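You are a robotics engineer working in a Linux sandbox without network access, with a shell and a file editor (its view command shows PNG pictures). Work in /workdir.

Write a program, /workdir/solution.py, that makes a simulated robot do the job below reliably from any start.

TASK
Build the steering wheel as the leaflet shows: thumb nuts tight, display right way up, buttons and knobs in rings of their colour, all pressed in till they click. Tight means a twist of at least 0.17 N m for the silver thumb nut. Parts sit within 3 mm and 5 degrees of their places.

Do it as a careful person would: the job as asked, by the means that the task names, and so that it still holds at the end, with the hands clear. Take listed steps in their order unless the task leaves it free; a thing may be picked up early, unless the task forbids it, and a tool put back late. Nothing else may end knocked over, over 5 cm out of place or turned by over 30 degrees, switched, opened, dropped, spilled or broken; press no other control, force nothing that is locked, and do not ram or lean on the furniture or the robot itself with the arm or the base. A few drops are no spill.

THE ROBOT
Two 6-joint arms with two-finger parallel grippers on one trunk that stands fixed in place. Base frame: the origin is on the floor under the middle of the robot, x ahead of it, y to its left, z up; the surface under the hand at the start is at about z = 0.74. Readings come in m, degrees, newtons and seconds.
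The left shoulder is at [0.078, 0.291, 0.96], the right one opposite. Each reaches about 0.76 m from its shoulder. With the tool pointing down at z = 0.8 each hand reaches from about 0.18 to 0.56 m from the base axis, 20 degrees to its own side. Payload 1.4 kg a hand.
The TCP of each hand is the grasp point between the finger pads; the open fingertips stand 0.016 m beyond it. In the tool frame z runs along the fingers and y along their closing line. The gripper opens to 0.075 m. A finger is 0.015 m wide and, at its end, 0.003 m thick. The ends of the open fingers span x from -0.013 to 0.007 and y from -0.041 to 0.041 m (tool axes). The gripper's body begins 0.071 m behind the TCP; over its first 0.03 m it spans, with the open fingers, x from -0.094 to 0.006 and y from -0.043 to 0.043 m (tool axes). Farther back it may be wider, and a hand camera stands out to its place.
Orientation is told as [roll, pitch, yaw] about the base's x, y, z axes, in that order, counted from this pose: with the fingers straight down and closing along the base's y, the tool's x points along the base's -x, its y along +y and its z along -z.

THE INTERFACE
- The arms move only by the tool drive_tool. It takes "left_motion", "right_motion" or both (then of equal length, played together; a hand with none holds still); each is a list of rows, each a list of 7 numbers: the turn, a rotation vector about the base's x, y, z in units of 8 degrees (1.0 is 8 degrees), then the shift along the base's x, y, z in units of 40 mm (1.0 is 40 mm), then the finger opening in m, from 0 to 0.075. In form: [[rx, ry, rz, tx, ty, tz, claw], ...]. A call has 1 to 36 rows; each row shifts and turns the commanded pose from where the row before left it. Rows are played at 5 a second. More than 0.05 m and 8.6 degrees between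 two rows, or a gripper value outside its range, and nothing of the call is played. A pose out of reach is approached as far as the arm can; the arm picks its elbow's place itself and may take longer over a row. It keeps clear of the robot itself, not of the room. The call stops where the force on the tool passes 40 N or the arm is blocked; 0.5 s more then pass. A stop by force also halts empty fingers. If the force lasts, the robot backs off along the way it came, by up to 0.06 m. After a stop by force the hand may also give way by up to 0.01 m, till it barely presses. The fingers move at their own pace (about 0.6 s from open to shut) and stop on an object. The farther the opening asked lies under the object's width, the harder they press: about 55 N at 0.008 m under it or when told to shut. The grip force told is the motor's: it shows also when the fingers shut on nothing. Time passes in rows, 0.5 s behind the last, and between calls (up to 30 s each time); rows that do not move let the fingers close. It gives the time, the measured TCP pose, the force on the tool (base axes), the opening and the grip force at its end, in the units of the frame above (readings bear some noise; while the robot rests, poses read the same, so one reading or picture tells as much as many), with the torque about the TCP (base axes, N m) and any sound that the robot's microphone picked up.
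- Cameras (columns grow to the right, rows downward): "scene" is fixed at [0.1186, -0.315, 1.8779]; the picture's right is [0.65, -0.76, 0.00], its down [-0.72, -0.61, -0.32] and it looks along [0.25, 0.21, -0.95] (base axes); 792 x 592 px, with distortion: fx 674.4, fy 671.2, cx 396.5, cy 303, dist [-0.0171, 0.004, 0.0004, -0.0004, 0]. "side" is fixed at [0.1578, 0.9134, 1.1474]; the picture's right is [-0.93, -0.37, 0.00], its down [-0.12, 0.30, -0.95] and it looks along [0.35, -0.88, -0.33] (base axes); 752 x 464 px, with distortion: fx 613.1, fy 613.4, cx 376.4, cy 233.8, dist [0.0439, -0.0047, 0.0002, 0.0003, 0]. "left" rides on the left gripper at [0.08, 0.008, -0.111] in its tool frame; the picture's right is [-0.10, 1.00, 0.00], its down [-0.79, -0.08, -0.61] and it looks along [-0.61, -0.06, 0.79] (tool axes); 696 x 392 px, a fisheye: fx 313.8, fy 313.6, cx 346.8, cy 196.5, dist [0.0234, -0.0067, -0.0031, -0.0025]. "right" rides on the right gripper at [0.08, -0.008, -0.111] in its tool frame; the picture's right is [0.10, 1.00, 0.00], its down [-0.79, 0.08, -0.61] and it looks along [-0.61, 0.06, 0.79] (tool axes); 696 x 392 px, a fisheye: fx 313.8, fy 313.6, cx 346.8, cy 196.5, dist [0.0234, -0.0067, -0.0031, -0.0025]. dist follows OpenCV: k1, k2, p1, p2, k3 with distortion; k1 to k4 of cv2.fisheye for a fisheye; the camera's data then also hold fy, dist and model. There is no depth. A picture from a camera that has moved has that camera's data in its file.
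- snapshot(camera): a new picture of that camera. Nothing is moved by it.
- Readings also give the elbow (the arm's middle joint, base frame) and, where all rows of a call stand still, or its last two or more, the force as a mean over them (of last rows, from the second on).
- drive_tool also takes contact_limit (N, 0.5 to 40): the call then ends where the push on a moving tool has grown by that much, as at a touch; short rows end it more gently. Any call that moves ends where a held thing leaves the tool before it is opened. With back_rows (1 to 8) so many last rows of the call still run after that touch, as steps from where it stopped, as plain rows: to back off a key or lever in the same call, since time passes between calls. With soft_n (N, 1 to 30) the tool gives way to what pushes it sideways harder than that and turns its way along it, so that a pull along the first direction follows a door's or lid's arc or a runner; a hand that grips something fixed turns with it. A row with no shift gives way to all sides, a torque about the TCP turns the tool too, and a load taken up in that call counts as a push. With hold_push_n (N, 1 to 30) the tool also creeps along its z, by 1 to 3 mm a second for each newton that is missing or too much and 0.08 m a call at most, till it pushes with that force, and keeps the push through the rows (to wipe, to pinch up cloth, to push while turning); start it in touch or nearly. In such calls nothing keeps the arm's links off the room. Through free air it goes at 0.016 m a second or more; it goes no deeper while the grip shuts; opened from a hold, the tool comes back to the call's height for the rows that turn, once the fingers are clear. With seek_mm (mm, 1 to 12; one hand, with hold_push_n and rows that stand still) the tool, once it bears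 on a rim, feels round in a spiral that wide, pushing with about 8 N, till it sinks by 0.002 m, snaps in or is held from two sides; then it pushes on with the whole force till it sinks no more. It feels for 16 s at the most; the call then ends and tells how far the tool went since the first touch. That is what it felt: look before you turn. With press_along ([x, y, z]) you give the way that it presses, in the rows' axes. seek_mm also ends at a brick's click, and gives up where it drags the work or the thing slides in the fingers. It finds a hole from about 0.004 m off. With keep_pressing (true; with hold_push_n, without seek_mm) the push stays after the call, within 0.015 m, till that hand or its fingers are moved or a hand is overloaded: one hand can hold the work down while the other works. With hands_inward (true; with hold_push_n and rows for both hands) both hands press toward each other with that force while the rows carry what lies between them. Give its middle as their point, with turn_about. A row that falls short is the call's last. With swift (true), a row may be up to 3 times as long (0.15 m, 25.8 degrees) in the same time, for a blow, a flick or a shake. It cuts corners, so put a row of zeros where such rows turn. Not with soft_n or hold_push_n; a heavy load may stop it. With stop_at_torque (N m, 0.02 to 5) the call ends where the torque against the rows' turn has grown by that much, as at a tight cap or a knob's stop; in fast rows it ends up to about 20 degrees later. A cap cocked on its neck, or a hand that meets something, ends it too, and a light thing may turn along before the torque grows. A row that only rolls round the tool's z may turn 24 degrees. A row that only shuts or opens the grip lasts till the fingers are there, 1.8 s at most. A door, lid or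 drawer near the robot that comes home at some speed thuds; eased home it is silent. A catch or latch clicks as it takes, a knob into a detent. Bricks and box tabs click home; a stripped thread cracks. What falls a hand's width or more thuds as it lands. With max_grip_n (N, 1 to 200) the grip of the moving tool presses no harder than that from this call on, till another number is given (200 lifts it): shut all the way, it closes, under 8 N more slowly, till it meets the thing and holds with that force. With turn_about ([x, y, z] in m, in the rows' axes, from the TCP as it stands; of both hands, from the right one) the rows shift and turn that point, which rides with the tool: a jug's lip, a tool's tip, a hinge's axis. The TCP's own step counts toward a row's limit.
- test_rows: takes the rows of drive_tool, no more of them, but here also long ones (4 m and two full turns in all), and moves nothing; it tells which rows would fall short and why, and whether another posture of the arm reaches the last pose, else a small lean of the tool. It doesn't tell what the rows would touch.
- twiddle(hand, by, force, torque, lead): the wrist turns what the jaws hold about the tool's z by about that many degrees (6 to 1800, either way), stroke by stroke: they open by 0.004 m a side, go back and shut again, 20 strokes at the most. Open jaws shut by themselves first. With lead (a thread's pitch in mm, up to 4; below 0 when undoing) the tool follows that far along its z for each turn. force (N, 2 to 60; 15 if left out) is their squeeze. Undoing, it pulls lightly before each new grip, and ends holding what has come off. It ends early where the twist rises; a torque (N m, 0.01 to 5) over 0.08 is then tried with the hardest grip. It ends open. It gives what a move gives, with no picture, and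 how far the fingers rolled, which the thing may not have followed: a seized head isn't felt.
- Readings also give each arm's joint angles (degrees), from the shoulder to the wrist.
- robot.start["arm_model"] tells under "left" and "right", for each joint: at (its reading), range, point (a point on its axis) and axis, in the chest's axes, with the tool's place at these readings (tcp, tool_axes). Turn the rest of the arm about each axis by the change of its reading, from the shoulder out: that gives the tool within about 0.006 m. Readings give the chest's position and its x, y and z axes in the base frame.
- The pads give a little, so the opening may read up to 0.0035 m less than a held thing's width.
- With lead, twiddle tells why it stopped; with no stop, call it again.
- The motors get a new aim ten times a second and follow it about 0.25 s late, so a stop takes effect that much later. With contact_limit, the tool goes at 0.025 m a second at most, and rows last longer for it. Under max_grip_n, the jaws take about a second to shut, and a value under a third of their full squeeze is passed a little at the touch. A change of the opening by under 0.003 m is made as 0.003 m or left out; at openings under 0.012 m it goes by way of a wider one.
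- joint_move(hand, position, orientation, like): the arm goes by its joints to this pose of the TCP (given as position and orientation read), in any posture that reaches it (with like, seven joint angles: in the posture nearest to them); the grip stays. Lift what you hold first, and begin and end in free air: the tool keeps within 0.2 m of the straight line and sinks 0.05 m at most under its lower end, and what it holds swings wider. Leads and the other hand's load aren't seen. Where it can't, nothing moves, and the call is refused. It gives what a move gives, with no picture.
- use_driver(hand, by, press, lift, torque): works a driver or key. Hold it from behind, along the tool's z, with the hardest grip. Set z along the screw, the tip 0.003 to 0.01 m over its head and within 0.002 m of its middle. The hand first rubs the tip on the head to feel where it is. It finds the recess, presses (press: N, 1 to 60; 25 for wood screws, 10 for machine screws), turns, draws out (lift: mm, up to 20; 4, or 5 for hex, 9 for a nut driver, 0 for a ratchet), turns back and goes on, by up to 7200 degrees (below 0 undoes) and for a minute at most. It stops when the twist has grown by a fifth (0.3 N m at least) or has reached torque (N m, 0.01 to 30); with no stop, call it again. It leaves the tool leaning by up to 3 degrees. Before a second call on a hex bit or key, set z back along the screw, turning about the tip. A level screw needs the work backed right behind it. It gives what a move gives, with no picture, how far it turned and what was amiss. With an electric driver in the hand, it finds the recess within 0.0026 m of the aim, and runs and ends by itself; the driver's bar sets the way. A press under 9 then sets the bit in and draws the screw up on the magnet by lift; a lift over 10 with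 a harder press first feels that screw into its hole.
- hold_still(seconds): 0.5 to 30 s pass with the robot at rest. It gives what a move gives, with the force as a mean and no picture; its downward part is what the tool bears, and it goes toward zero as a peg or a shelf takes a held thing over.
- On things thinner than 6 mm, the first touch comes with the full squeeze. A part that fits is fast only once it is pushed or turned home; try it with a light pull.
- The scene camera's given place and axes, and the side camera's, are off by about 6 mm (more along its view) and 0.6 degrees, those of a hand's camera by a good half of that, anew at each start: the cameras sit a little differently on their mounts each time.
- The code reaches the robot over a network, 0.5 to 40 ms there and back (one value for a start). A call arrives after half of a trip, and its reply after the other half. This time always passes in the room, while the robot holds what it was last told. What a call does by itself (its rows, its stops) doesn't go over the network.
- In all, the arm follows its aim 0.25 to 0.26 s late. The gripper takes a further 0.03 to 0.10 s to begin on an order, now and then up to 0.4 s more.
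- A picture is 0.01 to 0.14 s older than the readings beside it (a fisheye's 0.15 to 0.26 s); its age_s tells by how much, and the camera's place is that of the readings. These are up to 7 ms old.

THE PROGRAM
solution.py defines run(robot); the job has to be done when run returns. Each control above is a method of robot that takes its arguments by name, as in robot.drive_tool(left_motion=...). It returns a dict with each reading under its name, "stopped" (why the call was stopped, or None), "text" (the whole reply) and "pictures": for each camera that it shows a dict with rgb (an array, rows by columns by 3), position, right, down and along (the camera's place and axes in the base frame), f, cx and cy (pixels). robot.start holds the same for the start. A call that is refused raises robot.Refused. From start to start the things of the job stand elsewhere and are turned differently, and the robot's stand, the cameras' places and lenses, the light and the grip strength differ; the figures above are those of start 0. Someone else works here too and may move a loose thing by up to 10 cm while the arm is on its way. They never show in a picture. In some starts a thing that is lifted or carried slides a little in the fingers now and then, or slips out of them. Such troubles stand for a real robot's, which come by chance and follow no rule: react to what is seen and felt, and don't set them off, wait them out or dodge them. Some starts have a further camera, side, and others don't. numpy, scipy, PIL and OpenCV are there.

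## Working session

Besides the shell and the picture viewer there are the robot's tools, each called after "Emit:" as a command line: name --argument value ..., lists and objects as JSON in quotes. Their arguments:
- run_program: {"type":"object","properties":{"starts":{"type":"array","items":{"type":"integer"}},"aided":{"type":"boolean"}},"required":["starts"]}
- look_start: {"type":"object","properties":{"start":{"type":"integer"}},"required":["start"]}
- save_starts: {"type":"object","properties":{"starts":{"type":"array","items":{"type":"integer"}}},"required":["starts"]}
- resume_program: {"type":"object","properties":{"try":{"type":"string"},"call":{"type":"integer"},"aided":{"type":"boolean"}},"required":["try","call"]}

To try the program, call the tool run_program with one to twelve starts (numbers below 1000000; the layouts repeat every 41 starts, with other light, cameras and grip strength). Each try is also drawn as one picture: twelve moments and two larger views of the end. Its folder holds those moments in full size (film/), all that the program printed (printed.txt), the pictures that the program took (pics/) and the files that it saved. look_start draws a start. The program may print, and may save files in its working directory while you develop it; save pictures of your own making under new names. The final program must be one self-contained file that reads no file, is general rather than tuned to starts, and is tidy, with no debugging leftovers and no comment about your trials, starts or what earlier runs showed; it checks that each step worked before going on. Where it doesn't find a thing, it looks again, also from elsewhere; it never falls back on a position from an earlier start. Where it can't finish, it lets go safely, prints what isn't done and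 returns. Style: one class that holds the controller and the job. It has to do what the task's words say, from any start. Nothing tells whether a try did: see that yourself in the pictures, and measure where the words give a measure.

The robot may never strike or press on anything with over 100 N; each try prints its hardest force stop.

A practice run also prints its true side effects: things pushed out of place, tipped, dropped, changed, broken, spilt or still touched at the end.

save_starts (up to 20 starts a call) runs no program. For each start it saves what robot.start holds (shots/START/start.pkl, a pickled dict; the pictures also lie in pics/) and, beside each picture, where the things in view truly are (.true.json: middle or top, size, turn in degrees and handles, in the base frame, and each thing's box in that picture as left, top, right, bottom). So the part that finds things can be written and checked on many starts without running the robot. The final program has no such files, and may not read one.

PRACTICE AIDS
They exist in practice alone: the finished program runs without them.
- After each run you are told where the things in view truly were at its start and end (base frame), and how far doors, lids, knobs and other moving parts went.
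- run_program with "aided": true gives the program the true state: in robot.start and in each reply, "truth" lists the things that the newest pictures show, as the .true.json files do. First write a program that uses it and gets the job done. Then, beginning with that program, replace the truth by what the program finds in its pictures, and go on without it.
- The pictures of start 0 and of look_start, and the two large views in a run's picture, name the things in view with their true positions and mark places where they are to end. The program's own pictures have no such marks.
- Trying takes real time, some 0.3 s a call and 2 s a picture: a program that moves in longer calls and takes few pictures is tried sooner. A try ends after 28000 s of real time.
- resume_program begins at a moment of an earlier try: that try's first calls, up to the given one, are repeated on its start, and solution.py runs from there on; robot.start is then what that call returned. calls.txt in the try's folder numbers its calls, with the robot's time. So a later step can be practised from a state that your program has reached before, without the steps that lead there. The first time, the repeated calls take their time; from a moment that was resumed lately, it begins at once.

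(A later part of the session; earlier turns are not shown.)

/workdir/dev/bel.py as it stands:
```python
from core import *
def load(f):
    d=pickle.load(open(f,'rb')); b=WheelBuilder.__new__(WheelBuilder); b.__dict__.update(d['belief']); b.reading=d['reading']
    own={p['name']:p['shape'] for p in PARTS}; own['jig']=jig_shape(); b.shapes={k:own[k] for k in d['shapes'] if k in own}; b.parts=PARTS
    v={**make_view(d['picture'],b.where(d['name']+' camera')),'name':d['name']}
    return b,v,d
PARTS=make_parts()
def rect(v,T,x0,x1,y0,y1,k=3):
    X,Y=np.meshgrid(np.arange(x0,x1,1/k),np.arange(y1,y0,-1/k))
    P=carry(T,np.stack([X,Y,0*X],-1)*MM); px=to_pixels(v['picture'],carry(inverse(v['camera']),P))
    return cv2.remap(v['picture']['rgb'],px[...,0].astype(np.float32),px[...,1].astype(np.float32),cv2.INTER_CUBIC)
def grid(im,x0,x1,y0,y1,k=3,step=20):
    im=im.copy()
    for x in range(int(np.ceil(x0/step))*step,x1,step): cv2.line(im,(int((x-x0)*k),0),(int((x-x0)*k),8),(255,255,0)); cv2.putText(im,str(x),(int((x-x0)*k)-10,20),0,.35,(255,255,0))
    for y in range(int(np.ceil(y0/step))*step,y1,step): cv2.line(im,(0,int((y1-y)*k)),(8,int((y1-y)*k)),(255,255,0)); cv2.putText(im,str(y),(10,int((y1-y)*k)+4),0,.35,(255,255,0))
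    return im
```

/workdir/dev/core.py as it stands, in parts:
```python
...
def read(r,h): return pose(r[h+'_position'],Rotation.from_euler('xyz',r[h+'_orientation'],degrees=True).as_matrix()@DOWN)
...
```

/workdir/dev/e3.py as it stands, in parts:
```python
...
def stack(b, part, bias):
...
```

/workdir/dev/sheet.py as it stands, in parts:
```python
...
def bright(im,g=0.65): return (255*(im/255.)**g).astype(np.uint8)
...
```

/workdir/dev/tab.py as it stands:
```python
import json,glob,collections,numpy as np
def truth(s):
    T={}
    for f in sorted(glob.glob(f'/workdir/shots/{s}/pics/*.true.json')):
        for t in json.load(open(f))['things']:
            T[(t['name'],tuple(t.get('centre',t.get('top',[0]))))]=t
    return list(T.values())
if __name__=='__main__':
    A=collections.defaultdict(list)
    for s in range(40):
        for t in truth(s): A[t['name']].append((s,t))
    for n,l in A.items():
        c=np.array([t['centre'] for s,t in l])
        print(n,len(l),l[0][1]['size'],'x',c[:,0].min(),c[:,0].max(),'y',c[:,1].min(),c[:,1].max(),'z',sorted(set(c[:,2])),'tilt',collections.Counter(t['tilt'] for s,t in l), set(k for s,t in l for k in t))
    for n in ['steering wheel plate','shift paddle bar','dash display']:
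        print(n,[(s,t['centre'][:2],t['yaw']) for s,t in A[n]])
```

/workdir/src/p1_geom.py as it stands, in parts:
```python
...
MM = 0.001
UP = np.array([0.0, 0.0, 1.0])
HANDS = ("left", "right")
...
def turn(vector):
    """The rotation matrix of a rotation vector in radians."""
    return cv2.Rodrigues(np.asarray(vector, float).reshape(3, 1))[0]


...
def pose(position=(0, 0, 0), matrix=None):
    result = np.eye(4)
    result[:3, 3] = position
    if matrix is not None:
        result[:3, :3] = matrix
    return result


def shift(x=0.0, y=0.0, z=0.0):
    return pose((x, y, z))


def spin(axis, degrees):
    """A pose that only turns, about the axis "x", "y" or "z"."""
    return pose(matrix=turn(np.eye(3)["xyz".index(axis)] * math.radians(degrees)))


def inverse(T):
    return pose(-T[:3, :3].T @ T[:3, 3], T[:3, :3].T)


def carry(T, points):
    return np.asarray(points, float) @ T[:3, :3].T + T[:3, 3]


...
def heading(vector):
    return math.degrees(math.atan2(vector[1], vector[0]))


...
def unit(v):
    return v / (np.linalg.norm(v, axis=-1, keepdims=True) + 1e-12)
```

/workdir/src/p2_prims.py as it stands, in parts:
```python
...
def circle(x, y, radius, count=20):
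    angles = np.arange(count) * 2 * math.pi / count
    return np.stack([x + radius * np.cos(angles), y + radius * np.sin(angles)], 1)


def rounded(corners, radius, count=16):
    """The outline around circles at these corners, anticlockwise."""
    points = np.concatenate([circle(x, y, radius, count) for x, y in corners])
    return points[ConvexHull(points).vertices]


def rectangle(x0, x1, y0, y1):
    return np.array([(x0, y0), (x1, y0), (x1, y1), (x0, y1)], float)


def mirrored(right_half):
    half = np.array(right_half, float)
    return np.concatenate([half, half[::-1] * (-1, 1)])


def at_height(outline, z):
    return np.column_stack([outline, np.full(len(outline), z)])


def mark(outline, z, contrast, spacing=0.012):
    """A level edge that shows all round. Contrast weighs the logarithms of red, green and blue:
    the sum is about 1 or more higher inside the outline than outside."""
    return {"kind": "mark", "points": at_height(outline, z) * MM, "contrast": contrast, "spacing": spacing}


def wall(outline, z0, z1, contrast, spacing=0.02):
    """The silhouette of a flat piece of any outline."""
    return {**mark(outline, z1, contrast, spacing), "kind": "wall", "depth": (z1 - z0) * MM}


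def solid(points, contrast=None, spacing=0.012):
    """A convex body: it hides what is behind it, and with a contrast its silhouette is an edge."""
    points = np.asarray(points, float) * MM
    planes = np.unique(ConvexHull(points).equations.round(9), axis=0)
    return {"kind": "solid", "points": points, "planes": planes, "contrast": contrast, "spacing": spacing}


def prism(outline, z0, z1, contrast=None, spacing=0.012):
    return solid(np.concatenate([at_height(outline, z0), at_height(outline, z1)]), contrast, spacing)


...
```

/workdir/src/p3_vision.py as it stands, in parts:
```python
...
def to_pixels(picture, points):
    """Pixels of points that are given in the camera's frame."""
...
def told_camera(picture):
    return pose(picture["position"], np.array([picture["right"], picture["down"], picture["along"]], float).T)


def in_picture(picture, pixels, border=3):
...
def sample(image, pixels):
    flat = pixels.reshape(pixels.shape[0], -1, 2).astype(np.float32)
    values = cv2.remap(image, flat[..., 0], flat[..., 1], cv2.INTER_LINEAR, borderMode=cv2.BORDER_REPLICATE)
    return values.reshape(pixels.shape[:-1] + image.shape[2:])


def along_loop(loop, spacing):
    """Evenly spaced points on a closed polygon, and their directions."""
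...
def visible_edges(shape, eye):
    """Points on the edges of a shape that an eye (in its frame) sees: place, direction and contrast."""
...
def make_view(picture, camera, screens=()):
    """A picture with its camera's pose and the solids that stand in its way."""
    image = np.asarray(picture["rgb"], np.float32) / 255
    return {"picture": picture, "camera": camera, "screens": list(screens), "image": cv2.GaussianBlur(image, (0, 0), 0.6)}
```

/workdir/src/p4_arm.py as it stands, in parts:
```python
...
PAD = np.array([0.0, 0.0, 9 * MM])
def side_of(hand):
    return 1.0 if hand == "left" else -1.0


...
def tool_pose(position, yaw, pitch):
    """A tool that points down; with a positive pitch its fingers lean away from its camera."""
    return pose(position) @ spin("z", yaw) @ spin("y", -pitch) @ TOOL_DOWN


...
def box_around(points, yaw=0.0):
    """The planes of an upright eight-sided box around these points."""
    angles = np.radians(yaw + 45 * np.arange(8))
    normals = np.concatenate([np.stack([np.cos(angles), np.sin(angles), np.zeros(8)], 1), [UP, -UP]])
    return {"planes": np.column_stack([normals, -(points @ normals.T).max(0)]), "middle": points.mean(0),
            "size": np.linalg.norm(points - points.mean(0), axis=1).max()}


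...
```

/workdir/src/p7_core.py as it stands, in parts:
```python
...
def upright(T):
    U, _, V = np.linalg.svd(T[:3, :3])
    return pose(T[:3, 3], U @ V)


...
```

View /workdir/v/a.png

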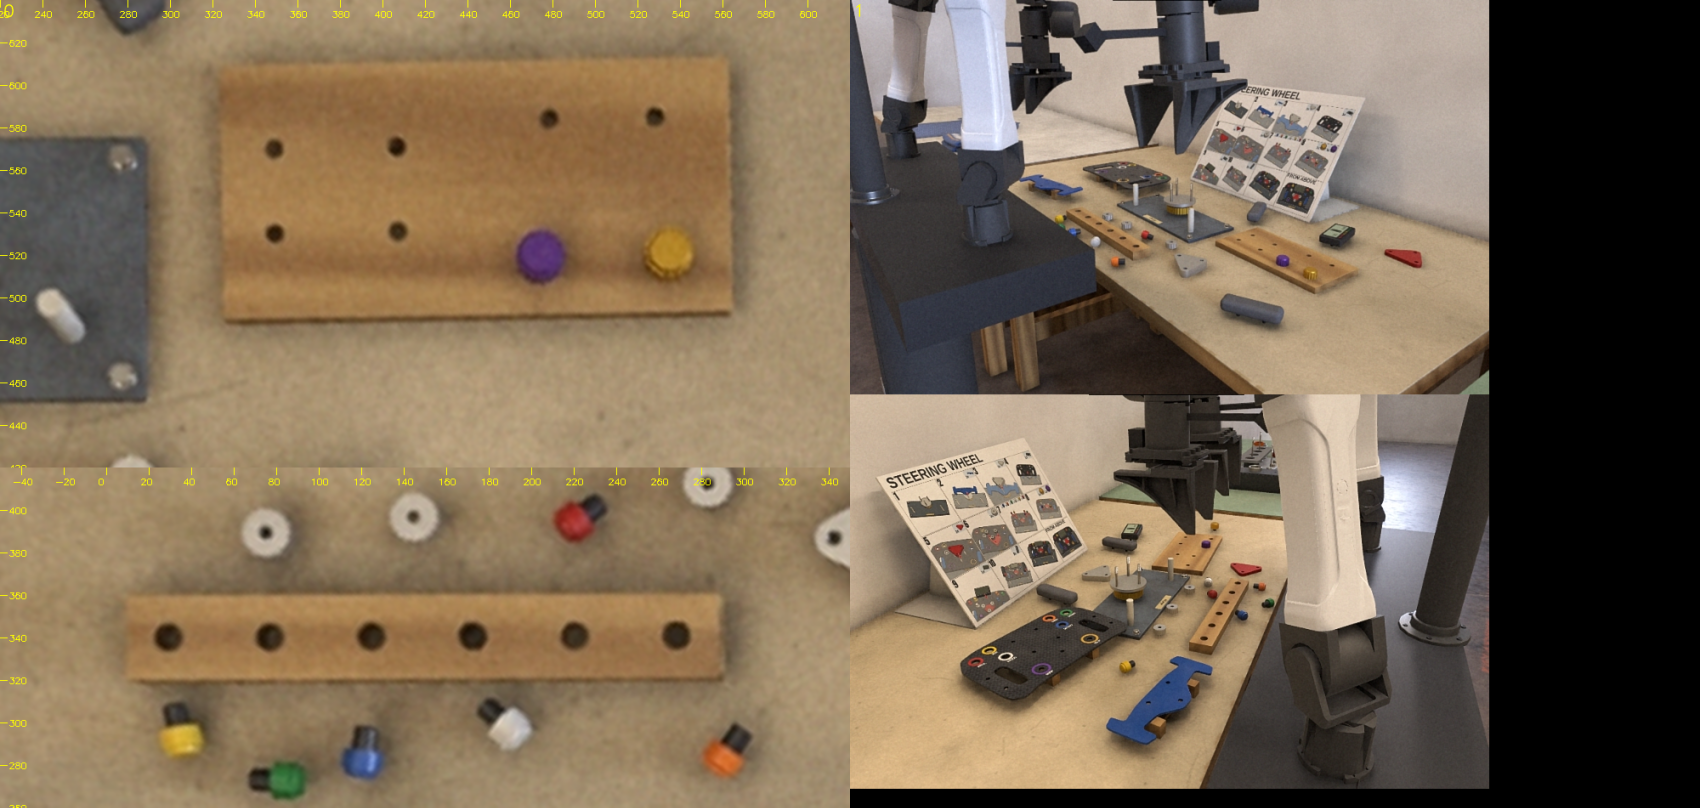

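```bash
cd /workdir && python - <<'E'
import re
s=open('src/p2_prims.py').read()
s=s.rstrip('\n')+'''


def patch(outline, z, colour, weight=1.0, inset=2.0, without=()):
    """Points that show a colour: they fill a level outline, but for the outlines to do without."""
    def depth(polygon, point):
        return cv2.pointPolygonTest(polygon.astype(np.float32), point, True)

    step = math.sqrt(cv2.contourArea(outline.astype(np.float32)) / 90)
    xs, ys = ((low + high) / 2 + step * np.arange(-30, 31) for low, high in zip(outline.min(0), outline.max(0)))
    points = [(x, y) for x in xs[abs(xs) < 250] for y in ys[abs(ys) < 250]
              if depth(outline, (x, y)) > inset and all(depth(gap, (x, y)) < -inset for gap in without)]
    return at_height(np.array(points), z) * MM, colour, weight


def halo(outline, z, gap):
    """Points all round an outline, a gap away from it."""
    points, directions = along_loop(at_height(outline, z), cv2.arcLength(outline.astype(np.float32), True) / 40)
    return (points + gap * np.cross(directions, UP)) * MM


def ball(radius, z):
    """Points spread evenly over a sphere."""
    heights, angles = np.linspace(-0.97, 0.97, 40), 2.4 * np.arange(40)
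    rings = np.sqrt(1 - heights ** 2)
    return (radius * np.stack([rings * np.cos(angles), rings * np.sin(angles), heights], 1) + z * UP) * MM
'''
open('src/p2_prims.py','w').write(s)
E
cat > /tmp/a.py <<'E'
import sys; sys.path.insert(0,'/workdir/dev')
from bel import *
b,v,d=load('runs/017_start13/s0005.pkl')
P={'bench':[(330,120),(700,200),(250,40),(520,540),(640,520)],'wood':[(345,325),(390,385),(560,400),(600,440)],'jig':[(420,290),(480,335),(420,250)],'grip':[(548,302),(515,558)],'lcd':[(641,366),(630,385)],'leaf':[(690,190),(620,305),(480,150)],'wheel':[(370,160),(395,200)],'hub':[(445,285)],'label':[(420,328)]}
im=cv2.GaussianBlur(v['image'],(0,0),1); A=np.array([[1/3,1,0],[1/3,-1,1],[1/3,0,-1]]); t=np.log(im+.03)@A
ref=np.mean([t[y,x] for x,y in P['bench']],0); print(ref)
for k,l in P.items(): print(k,[np.round(t[y,x]-ref,2).tolist() for x,y in l])
# leaflet corners from two views
s=pickle.load(open('shots/13/start.pkl','rb'))['pictures']
from scipy.optimize import least_squares
side=s['side']; sc=d['picture']
for a,c in (((465,159),((1191-850)/.85,182/.85)),((613,323),((1313-850)/.85,221/.85)),((740,205),((1366-850)/.85,97/.85))):
    r=least_squares(lambda X: np.r_[to_pixels(sc,carry(inverse(told_camera(sc)),X))-a,to_pixels(side,carry(inverse(told_camera(side)),X))-c],[.7,0,.8]); print(r.x.round(3),r.fun.round(1))
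E
python /tmp/a.py
```

```text
[-0.74505412  0.10301143  0.15124696]
bench [[-0.77, -0.04, -0.09], [0.35, -0.03, -0.06], [0.32, -0.02, -0.04], [-0.03, 0.05, 0.1], [0.13, 0.04, 0.08]]
wood [[0.05, 0.13, 0.23], [0.02, 0.12, 0.2], [-0.59, 0.24, 0.34], [-0.13, 0.2, 0.29]]
jig [[-0.39, -0.08, -0.16], [-0.26, -0.12, -0.16], [-0.42, -0.06, -0.1]]
grip [[-0.32, -0.06, -0.12], [-0.33, -0.06, -0.14]]
lcd [[0.15, -0.13, 0.04], [0.09, -0.13, 0.04]]
leaf [[0.37, -0.03, -0.07], [0.08, -0.03, -0.07], [-0.26, 0.03, -0.06]]
wheel [[-0.88, -0.02, -0.11], [-0.82, 0.01, -0.0]]
hub [[0.19, -0.04, -0.04]]
label [[0.28, 0.03, 0.19]]
[0.733 0.054 0.745] [-0.4  0.   0.5 -0. ]
[ 0.737 -0.36   0.752] [ 1.2  0.1 -1.3  0.2]
[ 0.886 -0.356  1.008] [ 1.2  0.2 -1.5  0.3]
```

```bash
cd /workdir && cat > src/p5_parts.py <<'E'


# ---------------------------------------------------------------- the things of the job
# The jig's frame has its origin on the table under the hub, x to the right and y away from the robot.
# A part's frame has its origin on the face that comes to rest, with z up.

TABLE = 0.74
STUDS = ((27, 10), (-27, 10), (0, -26))
STUD_TIP = 82
DARK = np.array([-0.7, -0.7, -0.7])
SILVER = ((0.8, 0.8, 1.2), (-7, 0, 7))
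WOOD = (5, 0, -5)
RINGS = {"red": (-98, 62), "yellow": (-65, 72), "white": (-62, 36), "green": (98, 62), "orange": (65, 72),
         "blue": (62, 36), "purple": (-54, -36), "gold": (54, -36)}
KNOBS = ("purple", "gold")
BUTTONS = tuple(colour for colour in RINGS if colour not in KNOBS)
RING_CONTRAST = {"red": (2, 0, 0), "yellow": (0.9, 0.9, 0), "white": (0.5, 0.5, 0.5), "green": (0, 2, 0),
                 "orange": (1.4, 0, 0), "blue": (0, 0, 2), "purple": (1, 0, 1.5), "gold": (0.9, 0.9, 0)}
CAP_CONTRAST = {"red": (2, -2, 0), "yellow": (0.7, 0.7, -1.4), "white": SILVER, "green": (-2, 2, 0),
                "orange": (1.3, 0, -1.3), "blue": (-1, 0, 1), "purple": (0, -1.5, 1.5), "gold": (0.7, 0.7, -1.4)}
ANY_TURN = tuple(range(0, 360, 15))


def holes(centres, radius, z, contrast=(-1, -1, -1)):
    return [mark(circle(x, y, radius), z, contrast, 0.005) for x, y in centres]


def box_outline(half_x, half_y, radius):
    return rounded(rectangle(radius - half_x, half_x - radius, radius - half_y, half_y - radius), radius)


def turned_body(profile, contrast):
    """A convex body of revolution from pairs of radius and height."""
    return solid(np.concatenate([at_height(circle(0, 0, radius), z) for radius, z in profile]), contrast, 0.005)


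def lying(height, axis="y", tilt=0.0):
    """A way to rest on a level top."""
    return shift(z=height * MM) @ spin(axis, tilt)


def pinches(outline, yaws, most_slant):
    """Where two fingers can pinch a convex outline: middle, yaw, width, and the friction angle that it takes."""
    points, tangents = along_loop(at_height(outline, 0), 0.5)
    found = []
    for yaw in yaws:
        frame = spin("z", yaw)[:2, :2]
        flat, normals = points[:, :2] @ frame, np.cross(tangents, UP)[:, :2] @ frame
        middle = (flat[:, 0].min() + flat[:, 0].max()) / 2
        for along in middle + np.arange(-42, 43, 2.0):
            covered = np.flatnonzero(abs(flat[:, 0] - along) < 5)
            if not flat[:, 0].min() + 7 < along < flat[:, 0].max() - 7:
                continue
            nearness = 0.03 * abs(flat[covered, 0] - along)
            first, second = covered[np.argmax(flat[covered, 1] - nearness)], covered[np.argmin(flat[covered, 1] + nearness)]
            line = unit(flat[first] - flat[second])
            slant = math.degrees(math.acos(np.clip(min(line @ normals[first], -line @ normals[second]), -1, 1)))
            width = flat[first, 1] - flat[second, 1]
            if slant <= most_slant and width < 65:
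                found.append((frame @ (along, (flat[first, 1] + flat[second, 1]) / 2), yaw, width, slant))
    return found


def holds(places, low, pitches=range(-16, 57, 4)):
    """Tool poses for these pinches at all pitches, with the fingers' lowest point at the height low."""
    tips = np.array([(7, 0, 15), (4.5, 0, 16), (-4, 0, 16)]) * MM - PAD
    pitched = [tool_pose((0, 0, 0), 0, pitch) for pitch in pitches]
    pitched = np.array([shift(z=low * MM - (tips @ T[2, :3]).min()) @ T @ pose(-PAD) for T in pitched])
    poses = np.concatenate([shift(x * MM, y * MM) @ spin("z", yaw) @ pitched for (x, y), yaw, _, _ in places])
    widths, slants = np.repeat([place[2:] for place in places], len(pitched), axis=0).T
    offsets = np.repeat([np.linalg.norm(place[0]) for place in places], len(pitched))
    fault = slants / 50 + offsets / 400 + np.tile((np.array(pitches) - 8.0) ** 2, len(places)) / 4000
    return {"poses": poses, "widths": widths * MM, "fault": fault}


def outline_holds(outline, low, yaws):
    """For each yaw, the pinches that take the least friction, near the middle and towards both ends."""
    best = {}
    for place in pinches(outline, yaws, 36):
        key = place[1], round(place[0][0] / 24)
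        cost = place[3] + 0.1 * abs(place[0][0] - 24 * key[1])
        if key not in best or cost < best[key][0]:
            best[key] = cost, place
    return holds([place for _, place in best.values()], low)


def round_holds(width, low):
    return holds([((0, 0), yaw, width, 0) for yaw in ANY_TURN], low)


def long_holds(outline):
    return outline_holds(outline, 2.5, [side + offset for side in (0, 180) for offset in (-42, -34, -26, -18, 0, 18, 26, 34, 42)])


def thing(name, shape, paint, around, rests, turns=(0,), **more):
    """A thing's edges, its colours, points just off it, its ways to rest and the turns that leave it the same."""
    return {"name": name, "shape": shape, "paint": paint, "halo": around, "rests": rests, "turns": turns, **more}


def jig():
    base, hub, label = rectangle(-139.8, 139.8, -85.1, 39.5), circle(0, 0, 37, 48), rectangle(-30.3, 30.3, -82.9, -69.4)
    shape = [wall(base, 0, 7, (-2.2, 0, 1.2)), mark(label, 7, (1.6, 0.4, -0.6)), mark(hub, 40, SILVER),
             prism(base, 0, 6.8), prism(circle(0, 0, 36.5), 34, 39.8), prism(circle(0, 0, 27), 7, 34)]
    shape += [prism(circle(x, -52.4, 6), 7, 58, ((1.5, 1, 0), (-5, 0, 6))) for x in (-105.4, 105.4)]
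    shape += [prism(circle(x, y, 3, 8), 40, STUD_TIP) for x, y in STUDS]
    paint = [patch(base, 7, "grey", 1, 4, [circle(0, 0, 50), label]), patch(hub, 40, "white", 0.6)]
    return thing("jig", shape, paint, halo(base, 3, 9), [lying(0)], top=(base, 7, "grey"))


def board(name, half_x, half_y, height, radius, centres, sockets):
    """A wooden board with holes that parts stand in."""
    outline = rectangle(-half_x, half_x, -half_y, half_y)
    shape = [prism(outline, 0, height, WOOD, 0.02)] + holes(centres, radius, height)
    return thing(name, shape, [patch(outline, height, "wood", 1, 3)], halo(outline, height / 2, 10), [lying(0)],
                 top=(outline, height, "wood"),
                 sockets=[(kind, shift(x * MM, y * MM, height * MM) @ spin("z", yaw)) for kind, x, y, yaw in sockets])


def rack():
    centres = [(x, 0) for x in range(-120, 121, 48)]
    return board("rack", 140, 20, 18, 6.3, centres, [("button", x, y, 0) for x, y in centres])


def tray():
    centres = [(-95, 20), (-95, -20), (-37, 20), (-37, -20), (35, 32), (85, 32), (30, -32), (90, -32)]
    sockets = [("grip", -95, 0, 90), ("grip", -37, 0, 90), ("display", 60, 32, 0), ("knob", 30, -32, 0), ("knob", 90, -32, 0)]
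    return board("tray", 120, 60, 12, 3.8, centres, sockets)


def leaflet():
    sheet = rectangle(-208, 208, 0, 300)
    shape = [mark(sheet, 0, SILVER, 0.02), prism(sheet, -4, -0.1)]
    paint = [patch(sheet, 0, "paper"), patch(rectangle(-208, 208, 0, 12), 0, "paper")]
    front = np.column_stack([np.linspace(-200, 200, 30), np.full(30, -12), np.full(30, 12)]) * MM
    return thing("leaflet", shape, paint, front, [lying(3, "x", 60)])


def paddle_bar():
    outline = mirrored([(8.8, -37.7), (14.3, -35.3), (34.1, -18.6), (39.2, -15.1), (46.6, -12.8), (76, -10), (78.3, -32.8),
                        (80.9, -34.9), (95.3, -30.4), (97.8, -22.8), (97.9, 24.8), (95.4, 32.7), (81.7, 37), (78.4, 36.3),
                        (76.5, 16.5), (37.4, 22)])
    pieces = (rectangle(-98, -77, -34, 36), rectangle(77, 98, -34, 36), rectangle(-77, 77, -11, 19),
              np.array([(-38, -11), (-10, -37), (10, -37), (38, -11)]))
    shape = [wall(outline, 0, 4, (-0.9, 0, 0.9), 0.012)] + holes(STUDS, 3.45, 4, (1.2, 0, -1.2))
    lobes = [((x, y), yaw, 20, 0) for x in (-87.5, 87.5) for y in (-23, 27) for yaw in (90, -90)]
    return thing("paddle bar", shape + [prism(piece, 0.5, 3.9) for piece in pieces], [patch(outline, 4, "blue")],
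                 halo(outline, 2, 6), [lying(22), lying(0)], kind="plate", seat=shift(z=40 * MM), holds=holds(lobes, -5))


def wheel_plate():
    outline = mirrored([(39.4, -61.8), (74.8, -62), (88.6, -63.2), (100.5, -65.7), (110.5, -67.4), (119.8, -63.4), (128, -56.7),
                        (130.3, -44.9), (130.9, -9.3), (130.2, 28.2), (128.1, 52.1), (121.5, 66.7), (112.2, 80.4),
                        (97.2, 85.7), (78.8, 89.1), (39.4, 89.7)])
    shape, paint = [wall(outline, 0, 4, DARK), prism(outline * 0.98, 0.5, 3.9)], [patch(outline, 4, "black", 1, 4)]
    for colour, (x, y) in RINGS.items():
        outer, inner = (14.5, 10.9) if colour in KNOBS else (11.25, 7.4)
        contrast = np.array(RING_CONTRAST[colour])
        shape += [mark(circle(x, y, outer, 32), 4, contrast), mark(circle(x, y, inner, 32), 4, -contrast)]
        paint.append((at_height(circle(x, y, (outer + inner) / 2, 10), 4) * MM, colour, 0.04))
    rims = [((x, -8), yaw, 32, 0) for x in (-115, 115) for yaw in (90, -90)]
    return thing("wheel plate", shape, paint, halo(outline, 2, 8), [lying(22), lying(0)], top=(outline, 4, "black"),
                 kind="plate", seat=shift(z=58 * MM), holds=holds(rims, -5))


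def triangle(name, colour, height, seat, low):
    outline = rounded(STUDS, 9.25, 24)
    if colour == "white":
        shape = [mark(outline, height, SILVER, 0.008), prism(outline, 0, height)]
    else:
        shape = [prism(outline, 0, height, (1.2, -1.2, 0), 0.008)]
    yaws = [side + offset for side in (0, 53.1, 126.9, 180, 233.1, 306.9) for offset in (-24, -12, 0, 12, 24)]
    return thing(name, shape + holes(STUDS, 3.35, height), [patch(outline, height, colour, 1, 2, [circle(*stud, 3) for stud in STUDS])],
                 halo(outline, height * 0.7, 6), [lying(0)], kind="plate", seat=shift(z=seat * MM), holds=outline_holds(outline, low, yaws))


def thumb_nut(number):
    outline = circle(0, 0, 11, 24)
    shape = [mark(outline, 12.5, SILVER, 0.005), prism(outline, 0, 12.5)] + holes([(0, 0)], 3.1, 12.5)
    paint = [patch(outline, 12.5, "white", 1, 1.5, [circle(0, 0, 3.5)]), patch(circle(0, 0, 1.6), 12.2, "dark", 0.4, 0)]
    return thing(f"thumb nut {number + 1}", shape, paint, halo(outline, 8, 7), [lying(0), lying(11, "y", 90)], ANY_TURN,
                 kind="nut", seat=shift(*np.r_[STUDS[number], 70] * MM), holds=round_holds(22, 2.5))


def button(colour):
    shape = [turned_body([(9, 0), (9, 9.3), (6, 13.1)], CAP_CONTRAST[colour]),
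             turned_body([(4.7, -12.1), (5.55, -11), (5.55, 0)], (-1, -1, 0))]
    return thing(colour + " button", shape, [(ball(6, 6.5), colour, 1), (ball(3.3, -7.5), "dark", 0.5)], ball(17, 6.5),
                 [lying(9, "y", 90), lying(8.6, "y", 73), lying(12.1), lying(13.1, "y", 180)], ANY_TURN,
                 kind="button", seat=shift(*np.r_[RINGS[colour], 62] * MM), holds=round_holds(18, 2))


def knob(colour):
    shape = [turned_body([(11.1, 0), (11.1, 11.3), (8.6, 14)], CAP_CONTRAST[colour]), prism(circle(0, 0, 4, 8), -8, 0)]
    paint = [patch(circle(0, 0, 11), 7, colour)]
    return thing(colour + " knob", shape, paint, ball(20, 7), [lying(8), lying(11.1, "y", 90), lying(14, "y", 180)], ANY_TURN,
                 kind="knob", seat=shift(*np.r_[RINGS[colour], 62] * MM), holds=round_holds(22, 2.5))


def display():
    outline, screen = box_outline(41, 21.5, 3), rectangle(-35.3, 35.3, -16.3, 10.9)
    shape = [prism(outline, 0, 15.5, (-0.7, -0.7, 0), 0.008), mark(screen, 15.5, (0, 1, 0))]
    paint = [patch(screen, 15.5, "screen"), patch(outline, 15.5, "dark", 1, 1.2, [screen])]
    return thing("display", shape + [prism(circle(x, 0, 3, 8), -8, 0) for x in (-25, 25)], paint, halo(outline, 10, 5),
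                 [lying(8), lying(7.3, "x", 23), lying(7.3, "x", -23)],
                 kind="display", seat=shift(0, 62 * MM, 62 * MM), holds=long_holds(outline))


def grip(side):
    section = [(13, 0), (14, 6), (12, 13), (7, 18), (0, 20)]
    body = [(x, sign * y, z) for y, z in section for sign in (1, -1) for x in (-46, 46)]
    shape = [solid(body, (-1.5, 0, 0.7), 0.008)] + [prism(circle(x, 0, 3, 8), -8, 0) for x in (-20, 20)]
    outline = box_outline(46, 14, 3)
    return thing(side + " grip", shape, [patch(outline, 9, "grey", 1, 3)], halo(outline, 8, 7), [lying(8)], (0, 180),
                 kind="grip", seat=shift(-116 * MM * side_of(side), -10 * MM, 62 * MM) @ spin("z", 90), holds=long_holds(outline))


def make_fixtures():
    return [jig(), rack(), tray(), leaflet()]


def make_parts():
    """The parts in the leaflet's order, each with its seat on the jig and the ways to hold it."""
    plates = [paddle_bar(), triangle("spacer", "white", 14, 44, 3), wheel_plate(), triangle("clamp plate", "red", 8, 62, 1.5)]
    return (plates + [thumb_nut(number) for number in range(3)] + [button(colour) for colour in BUTTONS]
            + [knob(colour) for colour in KNOBS] + [display()] + [grip(side) for side in HANDS])


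def corners_of(shape):
    return np.concatenate([feature["points"] for feature in shape])


def boxes_of(shape, T):
    """Boxes around the solids of a shape."""
    yaw = heading(T[:3, 0])
    return [box_around(carry(T, feature["points"]), yaw) for feature in shape if feature["kind"] == "solid"]
E
sed -i "s/own\['jig'\]=jig_shape()/own['jig']=jig()['shape']/" dev/bel.py
python - <<'E'
import sys,time; sys.path.insert(0,'/workdir/dev')
t=time.time()
from bel import *
print(time.time()-t)
for p in make_fixtures()+PARTS: print(p['name'],[len(x[0]) for x in p['paint']],len(p['halo']),len(p.get('holds',{'poses':[]})['poses']))
E
```

```text
0.5169038772583008
jig [47, 81] 39 0
rack [75] 40 0
tray [91] 40 0
leaflet [66, 55] 30 0
paddle bar [82] 39 152
spacer [67] 40 1102
wheel plate [87, 10, 10, 10, 10, 10, 10, 10, 10] 40 76
clamp plate [67] 40 1102
thumb nut 1 [48, 89] 40 456
thumb nut 2 [48, 89] 40 456
thumb nut 3 [48, 89] 40 456
red button [40, 40] 40 456
yellow button [40, 40] 40 456
white button [40, 40] 40 456
green button [40, 40] 40 456
orange button [40, 40] 40 456
blue button [40, 40] 40 456
purple knob [61] 40 456
gold knob [61] 40 456
display [75, 47] 40 798
left grip [85] 40 874
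right grip [85] 40 874
```

```bash
cd /workdir && cat > src/p6_find.py <<'E'


# ---------------------------------------------------------------- finding things by their colours
# A tint is the logarithm of brightness, of red over green and of green over blue, less those of the bench.

TINT_AXES = np.array([[1 / 3, 1, 0], [1 / 3, -1, 1], [1 / 3, 0, -1]], np.float32)
TINTS = {"bench": ((-0.1, 0, 0), (0.35, 0.04, 0.06)), "wood": ((-0.2, 0.17, 0.22), (0.3, 0.07, 0.1)),
         "white": ((0.12, -0.075, -0.17), (0.3, 0.05, 0.07)), "grey": ((-0.6, -0.14, -0.28), (0.3, 0.08, 0.12)),
         "black": ((-1.1, -0.07, -0.19), (0.3, 0.08, 0.12)), "screen": ((0, -0.2, -0.06), (0.35, 0.06, 0.09)),
         "red": ((-0.75, 0.95, -0.08), (0.35, 0.25, 0.15)), "yellow": ((-0.35, 0.09, 0.89), (0.35, 0.07, 0.25)),
         "gold": ((-0.66, 0.21, 0.86), (0.35, 0.07, 0.25)), "green": ((-0.68, -0.69, 0.33), (0.35, 0.25, 0.2)),
         "orange": ((-0.53, 0.51, 0.44), (0.35, 0.14, 0.18)), "blue": ((-0.57, -0.45, -0.73), (0.35, 0.16, 0.2)),
         "purple": ((-0.59, 0.38, -0.95), (0.35, 0.18, 0.28))}
GRID_STEP = 3 * MM
GRID = np.stack(np.meshgrid(np.arange(-0.05, 0.95, GRID_STEP), np.arange(-0.9, 0.7, GRID_STEP), [TABLE]), -1)[:, :, 0]


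def seen_at(view, image, points):
    """What an image of the view holds at these points of the room; 0 outside the picture."""
    pixels = to_pixels(view["picture"], carry(inverse(view["camera"]), points))
    return sample(image, pixels) * in_picture(view["picture"], pixels).reshape(pixels.shape[:-1] + (1,) * (image.ndim - 2))


def tints_of(view):
    tints = np.log(view["image"] + 0.03) @ TINT_AXES
    points = GRID[40:-60:4, 70:-60:4]
    samples = seen_at(view, tints, points).reshape(-1, 3)
    areas = samples.any(1) / np.linalg.norm(points.reshape(-1, 3) - view["camera"][:3, 3], axis=1) ** 3
    bench = np.array([-0.55, 0.13, 0.3])
    for width in (2.0, 1.5, 1.0, 0.7, 0.5, 0.5):
        weights = areas * np.exp(-0.5 * (((samples - bench) / (width * np.array([0.3, 0.04, 0.06]))) ** 2).sum(1)) + 1e-30
        bench = weights @ samples / weights.sum()
    return tints - bench.astype(np.float32)


def colours_of(view):
    """For each colour, an image of how surely each pixel shows it."""
    if "colours" not in view:
        tints = tints_of(view)
        likeness = {name: np.exp(-0.5 * (((tints - mean) / width) ** 2).sum(2)) for name, (mean, width) in TINTS.items()}
        total = sum(likeness.values()) + 0.01
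        maps = {name: (image / total).astype(np.float32) for name, image in likeness.items()}
        maps["dark"] = np.clip(-2.5 * tints[..., 0] - 0.6, 0, 1) * (maps["grey"] + maps["black"] + maps["bench"] + maps["white"])
        maps["paper"] = maps["white"] + maps["grey"] / 2
        view["colours"] = maps
    return view["colours"]


def paint_score(view, item, poses, floors, grounds):
    """How well the view shows a thing's colours at these poses, on floors of these heights and colours."""
    def placed(points):
        return np.einsum("nij,mj->nmi", poses[:, :3, :3], points) + poses[:, None, :3, 3]

    colours, total, weights = colours_of(view), 0.0, 1e-9
    for points, colour, weight in item["paint"]:
        points = placed(points)
        showing = (points[..., 2] > floors[:, None]) * weight / points.shape[1]
        total, weights = total + (seen_at(view, colours[colour], points) * showing).sum(1), weights + showing.sum(1)
    around, ground = placed(item["halo"]), np.zeros(len(poses))
    for colour in set(grounds):
        ground[grounds == colour] = seen_at(view, colours[colour] + colours["bench"] * (colour != "bench"), around[grounds == colour]).mean(1)
    return (total / weights - seen_at(view, colours[item["paint"][0][1]], around).mean(1)) * np.minimum(0.5 + ground, 1.0)


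def blobs(view, item, near):
    """The places a little over the bench behind which a patch of the thing's colour and size shows."""
    size = np.linalg.norm(item["halo"] - item["halo"].mean(0), axis=1).mean() / GRID_STEP
    points = GRID + 0.012 * UP
    flat = seen_at(view, colours_of(view)[item["paint"][0][1]], points)
    strength = cv2.GaussianBlur(flat, (0, 0), 0.35 * size) - cv2.GaussianBlur(flat, (0, 0), 0.9 * size)
    peaks = (strength >= cv2.dilate(strength, np.ones((int(size) | 1,) * 2))) & (strength > 0.04)
    if near is not None:
        peaks &= np.linalg.norm(points[..., :2] - near[0][:2], axis=2) < near[1] + 0.03
    return points[peaks][np.argsort(-strength[peaks])[:14]], size * GRID_STEP


def top_under(point, tops):
    """The height and the colour of what lies under a point."""
    found = [(T[2, 3] + height * MM, colour) for T, (outline, height, colour) in tops
             if cv2.pointPolygonTest(outline.astype(np.float32), tuple(carry(inverse(T), point)[:2] / MM), False) >= 0]
    return max(found, default=(TABLE, "bench"))


def sightings(view, item, tops=(), sockets=(), near=None):
    """The likeliest poses of a thing in a view, best first: it rests on the bench or on a top, or stands in a socket."""
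    eye, middle = view["camera"][:3, 3], item["paint"][0][0].mean(0)
    places, size = blobs(view, item, near)
    starts = []
    for place, rest in itertools.product(places, range(len(item["rests"]))):
        resting = item["rests"][rest]
        centre = carry(resting, middle)
        round_about = len(item["turns"]) > 2 and abs(resting[2, 2]) > 0.99
        for floor in {TABLE, *(T[2, 3] + top[1] * MM for T, top in tops)}:
            point = eye + (place - eye) * (floor + centre[2] - eye[2]) / (place[2] - eye[2])
            height, ground = top_under(point, tops)
            if height == floor:
                starts += [(shift(*point[:2], floor) @ spin("z", yaw) @ shift(*-centre[:2]) @ resting, floor, ground, rest)
                           for yaw in ((0,) if round_about else ANY_TURN)]
    starts += [(T, T[2, 3], top_under(T[:3, 3], tops)[1], None) for T in sockets]
    if not starts:
        return []
    poses, floors, grounds, rests = (np.array(column) for column in zip(*starts))
    moves = np.concatenate([np.zeros((1, 3)), np.eye(3), -np.eye(3)])
    for stride, keep in ((0.2, 240), (0.15, 120), (0.1, 80), (0.07, 60), (0.05, 60), (0.03, 60), (0.02, 60)):
        tried = np.repeat(poses[:, None], len(moves), axis=1)
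        pivots = poses[:, :3, :3] @ middle
        for index, (x, y, yaw) in enumerate(moves * stride):
            twist = turn(UP * yaw)
            tried[:, index, :3, :3] = twist @ poses[:, :3, :3]
            tried[:, index, :3, 3] += pivots - pivots @ twist.T + (x * size, y * size, 0)
        if stride > 0.08:
            tried[np.equal(rests, None)] = poses[np.equal(rests, None), None]
        scores = paint_score(view, item, tried.reshape(-1, 4, 4), floors.repeat(len(moves)), grounds.repeat(len(moves)))
        scores = scores.reshape(len(poses), -1) + 0.1 * np.equal(rests, None)[:, None]
        order = np.argsort(-scores.max(1))
        poses, scores = tried[order, scores.argmax(1)[order]], scores.max(1)[order]
        floors, grounds, rests = floors[order], grounds[order], rests[order]
        centres = poses[:, :3, :3] @ middle + poses[:, :3, 3]
        same = (np.linalg.norm(centres[:, None] - centres, axis=2) < size / 2) & (rests[:, None] == rests)
        same &= np.einsum("aij,bij->ab", poses[:, :3, :3], poses[:, :3, :3]) > 1 + 2 * math.cos(min(0.04 / stride, 0.8))
        order = np.flatnonzero(~np.tril(same, -1).any(1))[:keep]
        poses, scores, floors, grounds, rests = poses[order], scores[order], floors[order], grounds[order], rests[order]
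    return [{"pose": T, "paint": score, "rest": rest} for T, score, rest in zip(poses, scores, rests) if score > 0.2]
E
cat > dev/d1.py <<'E'
from bel import *
from tab import truth
import time
exec(open('/workdir/dev/aid.py').read())
np.set_printoptions(precision=2,suppress=True,linewidth=200)
FIX=make_fixtures()
def view_of(p): return make_view(p,upright(told_camera(p)))
def outline(im,v,item,T,col,k):
    P=visible_edges(item['shape'],carry(inverse(T),v['camera'][:3,3]))[0]
    for p in to_pixels(v['picture'],carry(inverse(v['camera'])@T,P)): cv2.circle(im,tuple(np.round(((p+.5)*k-.5)*8).astype(int)),6,col,-1,cv2.LINE_AA,3)
if __name__=='__main__':
    d=pickle.load(open('../runs/017_start13/s0005.pkl','rb')); v=view_of(d['picture'])
    C=colours_of(v); pal=dict(bench=(90,80,50),wood=(200,120,40),white=(255,255,255),grey=(120,130,160),black=(40,40,40),screen=(150,255,200),red=(255,0,0),yellow=(255,255,0),gold=(200,160,0),green=(0,255,0),orange=(255,128,0),blue=(0,0,255),purple=(200,0,255))
    lab=sum(C[k][...,None]*np.array(c) for k,c in pal.items()).astype(np.uint8)
    im=v['picture']['rgb'].copy(); tops=[]
    for it in FIX+PARTS:
        t=time.time(); S=sightings(v,it,tops if it in PARTS else []); print(it['name'],'%.2fs'%(time.time()-t),[(round(s['paint'],2),s['rest'],*(s['pose'][:2,3]*1e3).round().astype(int).tolist(),round(heading(s['pose'][:3,0]))) for s in S[:4]])
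        if S:
            outline(im,v,it,S[0]['pose'],(255,0,255),1)
            if 'top' in it and 'kind' not in it: tops.append((S[0]['pose'],it['top']))
    sheet([im,lab],2,'../v/a.png')
E
cd dev && sed -i 's/if it in PARTS else/if "kind" in it else/' d1.py && python d1.py | sed 's/np.float64//g; s/np.int64//g'
```

```text
jig 0.23s [((0.78), (0), 534, -144, -90), ((0.52), (0), 490, -155, 90), ((0.34), (0), 782, 27, 46), ((0.32), (0), 896, 31, -88)]
rack 0.14s [((0.81), (0), 336, -172, -90), ((0.81), (0), 336, -172, 90), ((0.77), (0), 345, -113, 90), ((0.77), (0), 345, -113, -90)]
tray 0.12s [((0.73), (0), 552, -415, 88), ((0.73), (0), 552, -415, -92), ((0.34), (0), 340, -116, -90), ((0.34), (0), 340, -116, 90)]
leaflet 0.22s [((0.61), (0), 832, 102, -155), ((0.55), (0), 745, -320, -87), ((0.43), (0), 791, -350, 4), ((0.42), (0), 898, -350, -1)]
paddle bar 0.12s [((0.98), (0), 365, 180, -77), ((0.98), (1), 368, 190, -79), ((0.78), (0), 369, 180, 102), ((0.77), (1), 373, 194, 103)]
spacer 0.16s [((0.91), (0), 383, -370, 64), ((0.82), (0), 389, -374, -174), ((0.81), (0), 389, -373, -59), ((0.51), (0), 553, -151, 42)]
wheel plate 0.35s [((0.69), (0), 571, 151, -89), ((0.66), (1), 578, 163, -88), ((0.47), (0), 593, 149, 91), ((0.42), (1), 600, 161, 91)]
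clamp plate 0.13s [((0.99), (0), 740, -576, 82), ((0.9), (0), 746, -578, -154), ((0.9), (0), 747, -577, -41), ((0.25), (0), 642, 271, 77)]
thumb nut 1 0.24s [((0.9), (0), 391, -73, -4), ((0.9), (0), 413, -282, -23), ((0.79), (0), 398, -143, 10), ((0.68), (1), 399, -62, -128)]
thumb nut 2 0.24s [((0.9), (0), 391, -73, -4), ((0.9), (0), 413, -282, -23), ((0.79), (0), 398, -143, 10), ((0.68), (1), 399, -62, -128)]
thumb nut 3 0.23s [((0.9), (0), 391, -73, -4), ((0.9), (0), 413, -282, -23), ((0.79), (0), 398, -143, 10), ((0.68), (1), 399, -62, -128)]
red button 0.25s [((0.82), (0), 399, -224, 132), ((0.79), (1), 398, -224, 129), ((0.58), (1), 393, -223, 57), ((0.53), (0), 390, -219, 14)]
yellow button 0.12s [((0.79), (1), 299, -32, -171), ((0.78), (0), 299, -33, -169), ((0.49), (0), 288, -37, 40), ((0.49), (3), 292, -32, -152)]
white button 0.26s [((0.76), (0), 302, -183, -146), ((0.74), (1), 302, -184, -131), ((0.68), (0), 493, -254, 86), ((0.64), (1), 494, -253, 89)]
green button 0.18s [((0.78), (0), 274, -75, -86), ((0.76), (1), 273, -74, -102), ((0.6), (0), 276, -87, 117), ((0.6), (1), 277, -88, 112)]
orange button 0.26s [((0.84), (0), 289, -291, 135), ((0.83), (1), 288, -292, 137), ((0.54), (0), 280, -282, -54), ((0.54), (0), 276, -292, 14)]
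blue button 0.25s [((0.83), (1), 288, -118, -166), ((0.8), (0), 288, -118, -173), ((0.76), (1), 286, -121, 136), ((0.63), (1), 282, -112, -94)]
purple knob 0.16s [((0.82), (1), 513, -468, -72), ((0.81), (1), 522, -481, 115), ((0.81), (0), 515, -473, 28), ((0.81), (1), 514, -479, 50)]
gold knob 0.16s [((0.64), (1), 504, -526, -28), ((0.64), (1), 516, -533, 152), ((0.54), (1), 502, -536, 19), ((0.46), (2), 514, -532, 152)]
display 0.22s [((0.78), (0), 703, -453, -165), ((0.74), (1), 704, -457, -165), ((0.73), (2), 703, -452, 15), ((0.72), (0), 702, -445, 15)]
left grip 0.17s [((0.76), (0), 357, -559, -63), ((0.76), (0), 357, -559, 117), ((0.56), (0), 656, -273, 34), ((0.56), (0), 656, -273, -146)]
right grip 0.17s [((0.76), (0), 357, -559, -63), ((0.76), (0), 357, -559, 117), ((0.56), (0), 656, -273, 34), ((0.56), (0), 656, -273, -146)]
```

View /workdir/v/a.png

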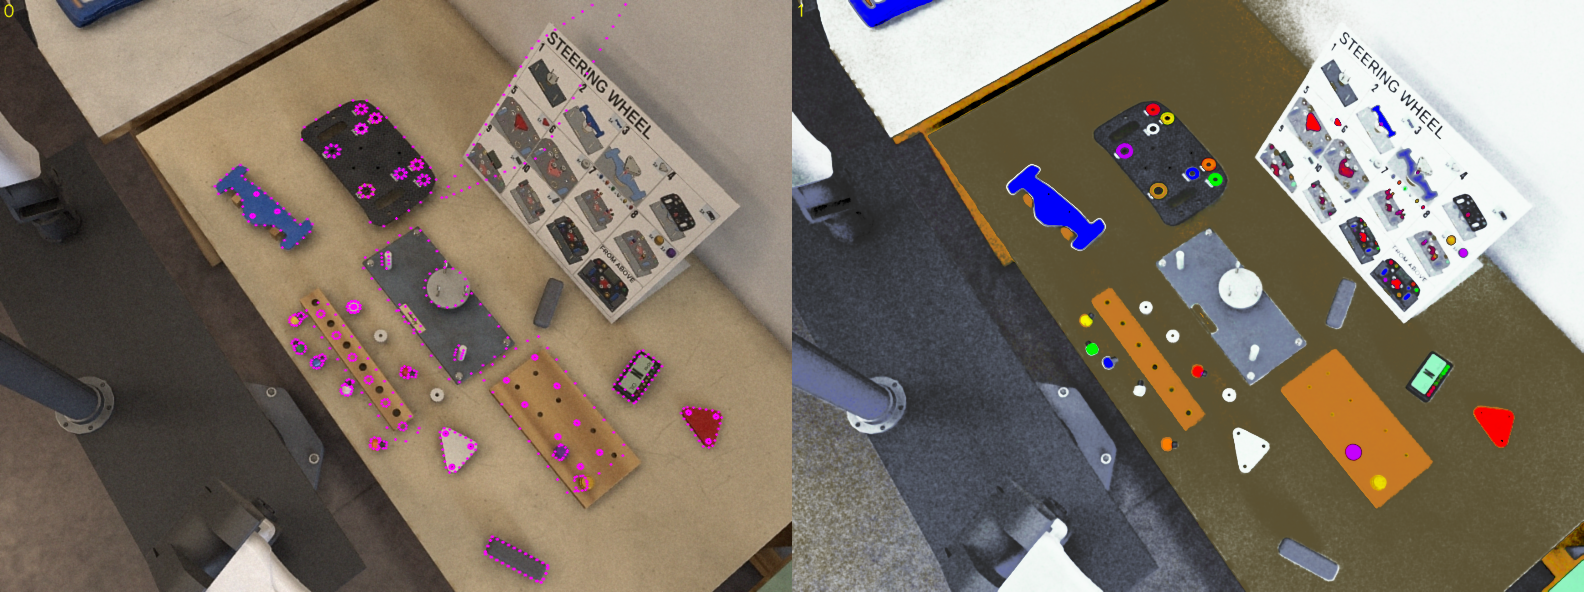

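```bash
cd /workdir && cat > /tmp/a.py <<'E'
import sys; sys.path.insert(0,'/workdir/dev')
from bel import *
b,v,d=load('runs/017_start13/s0005.pkl')
T=shift(.735,-.153,.745)@spin('z',-90.5)@spin('x',60)
a=grid(rect(v,T,-230,230,-20,320,2),-230,230,-20,320,2)
cv2.imwrite('v/a.png',bright(a,.8)[:,:,::-1])
E
python /tmp/a.py
```

```text
(no output)
```

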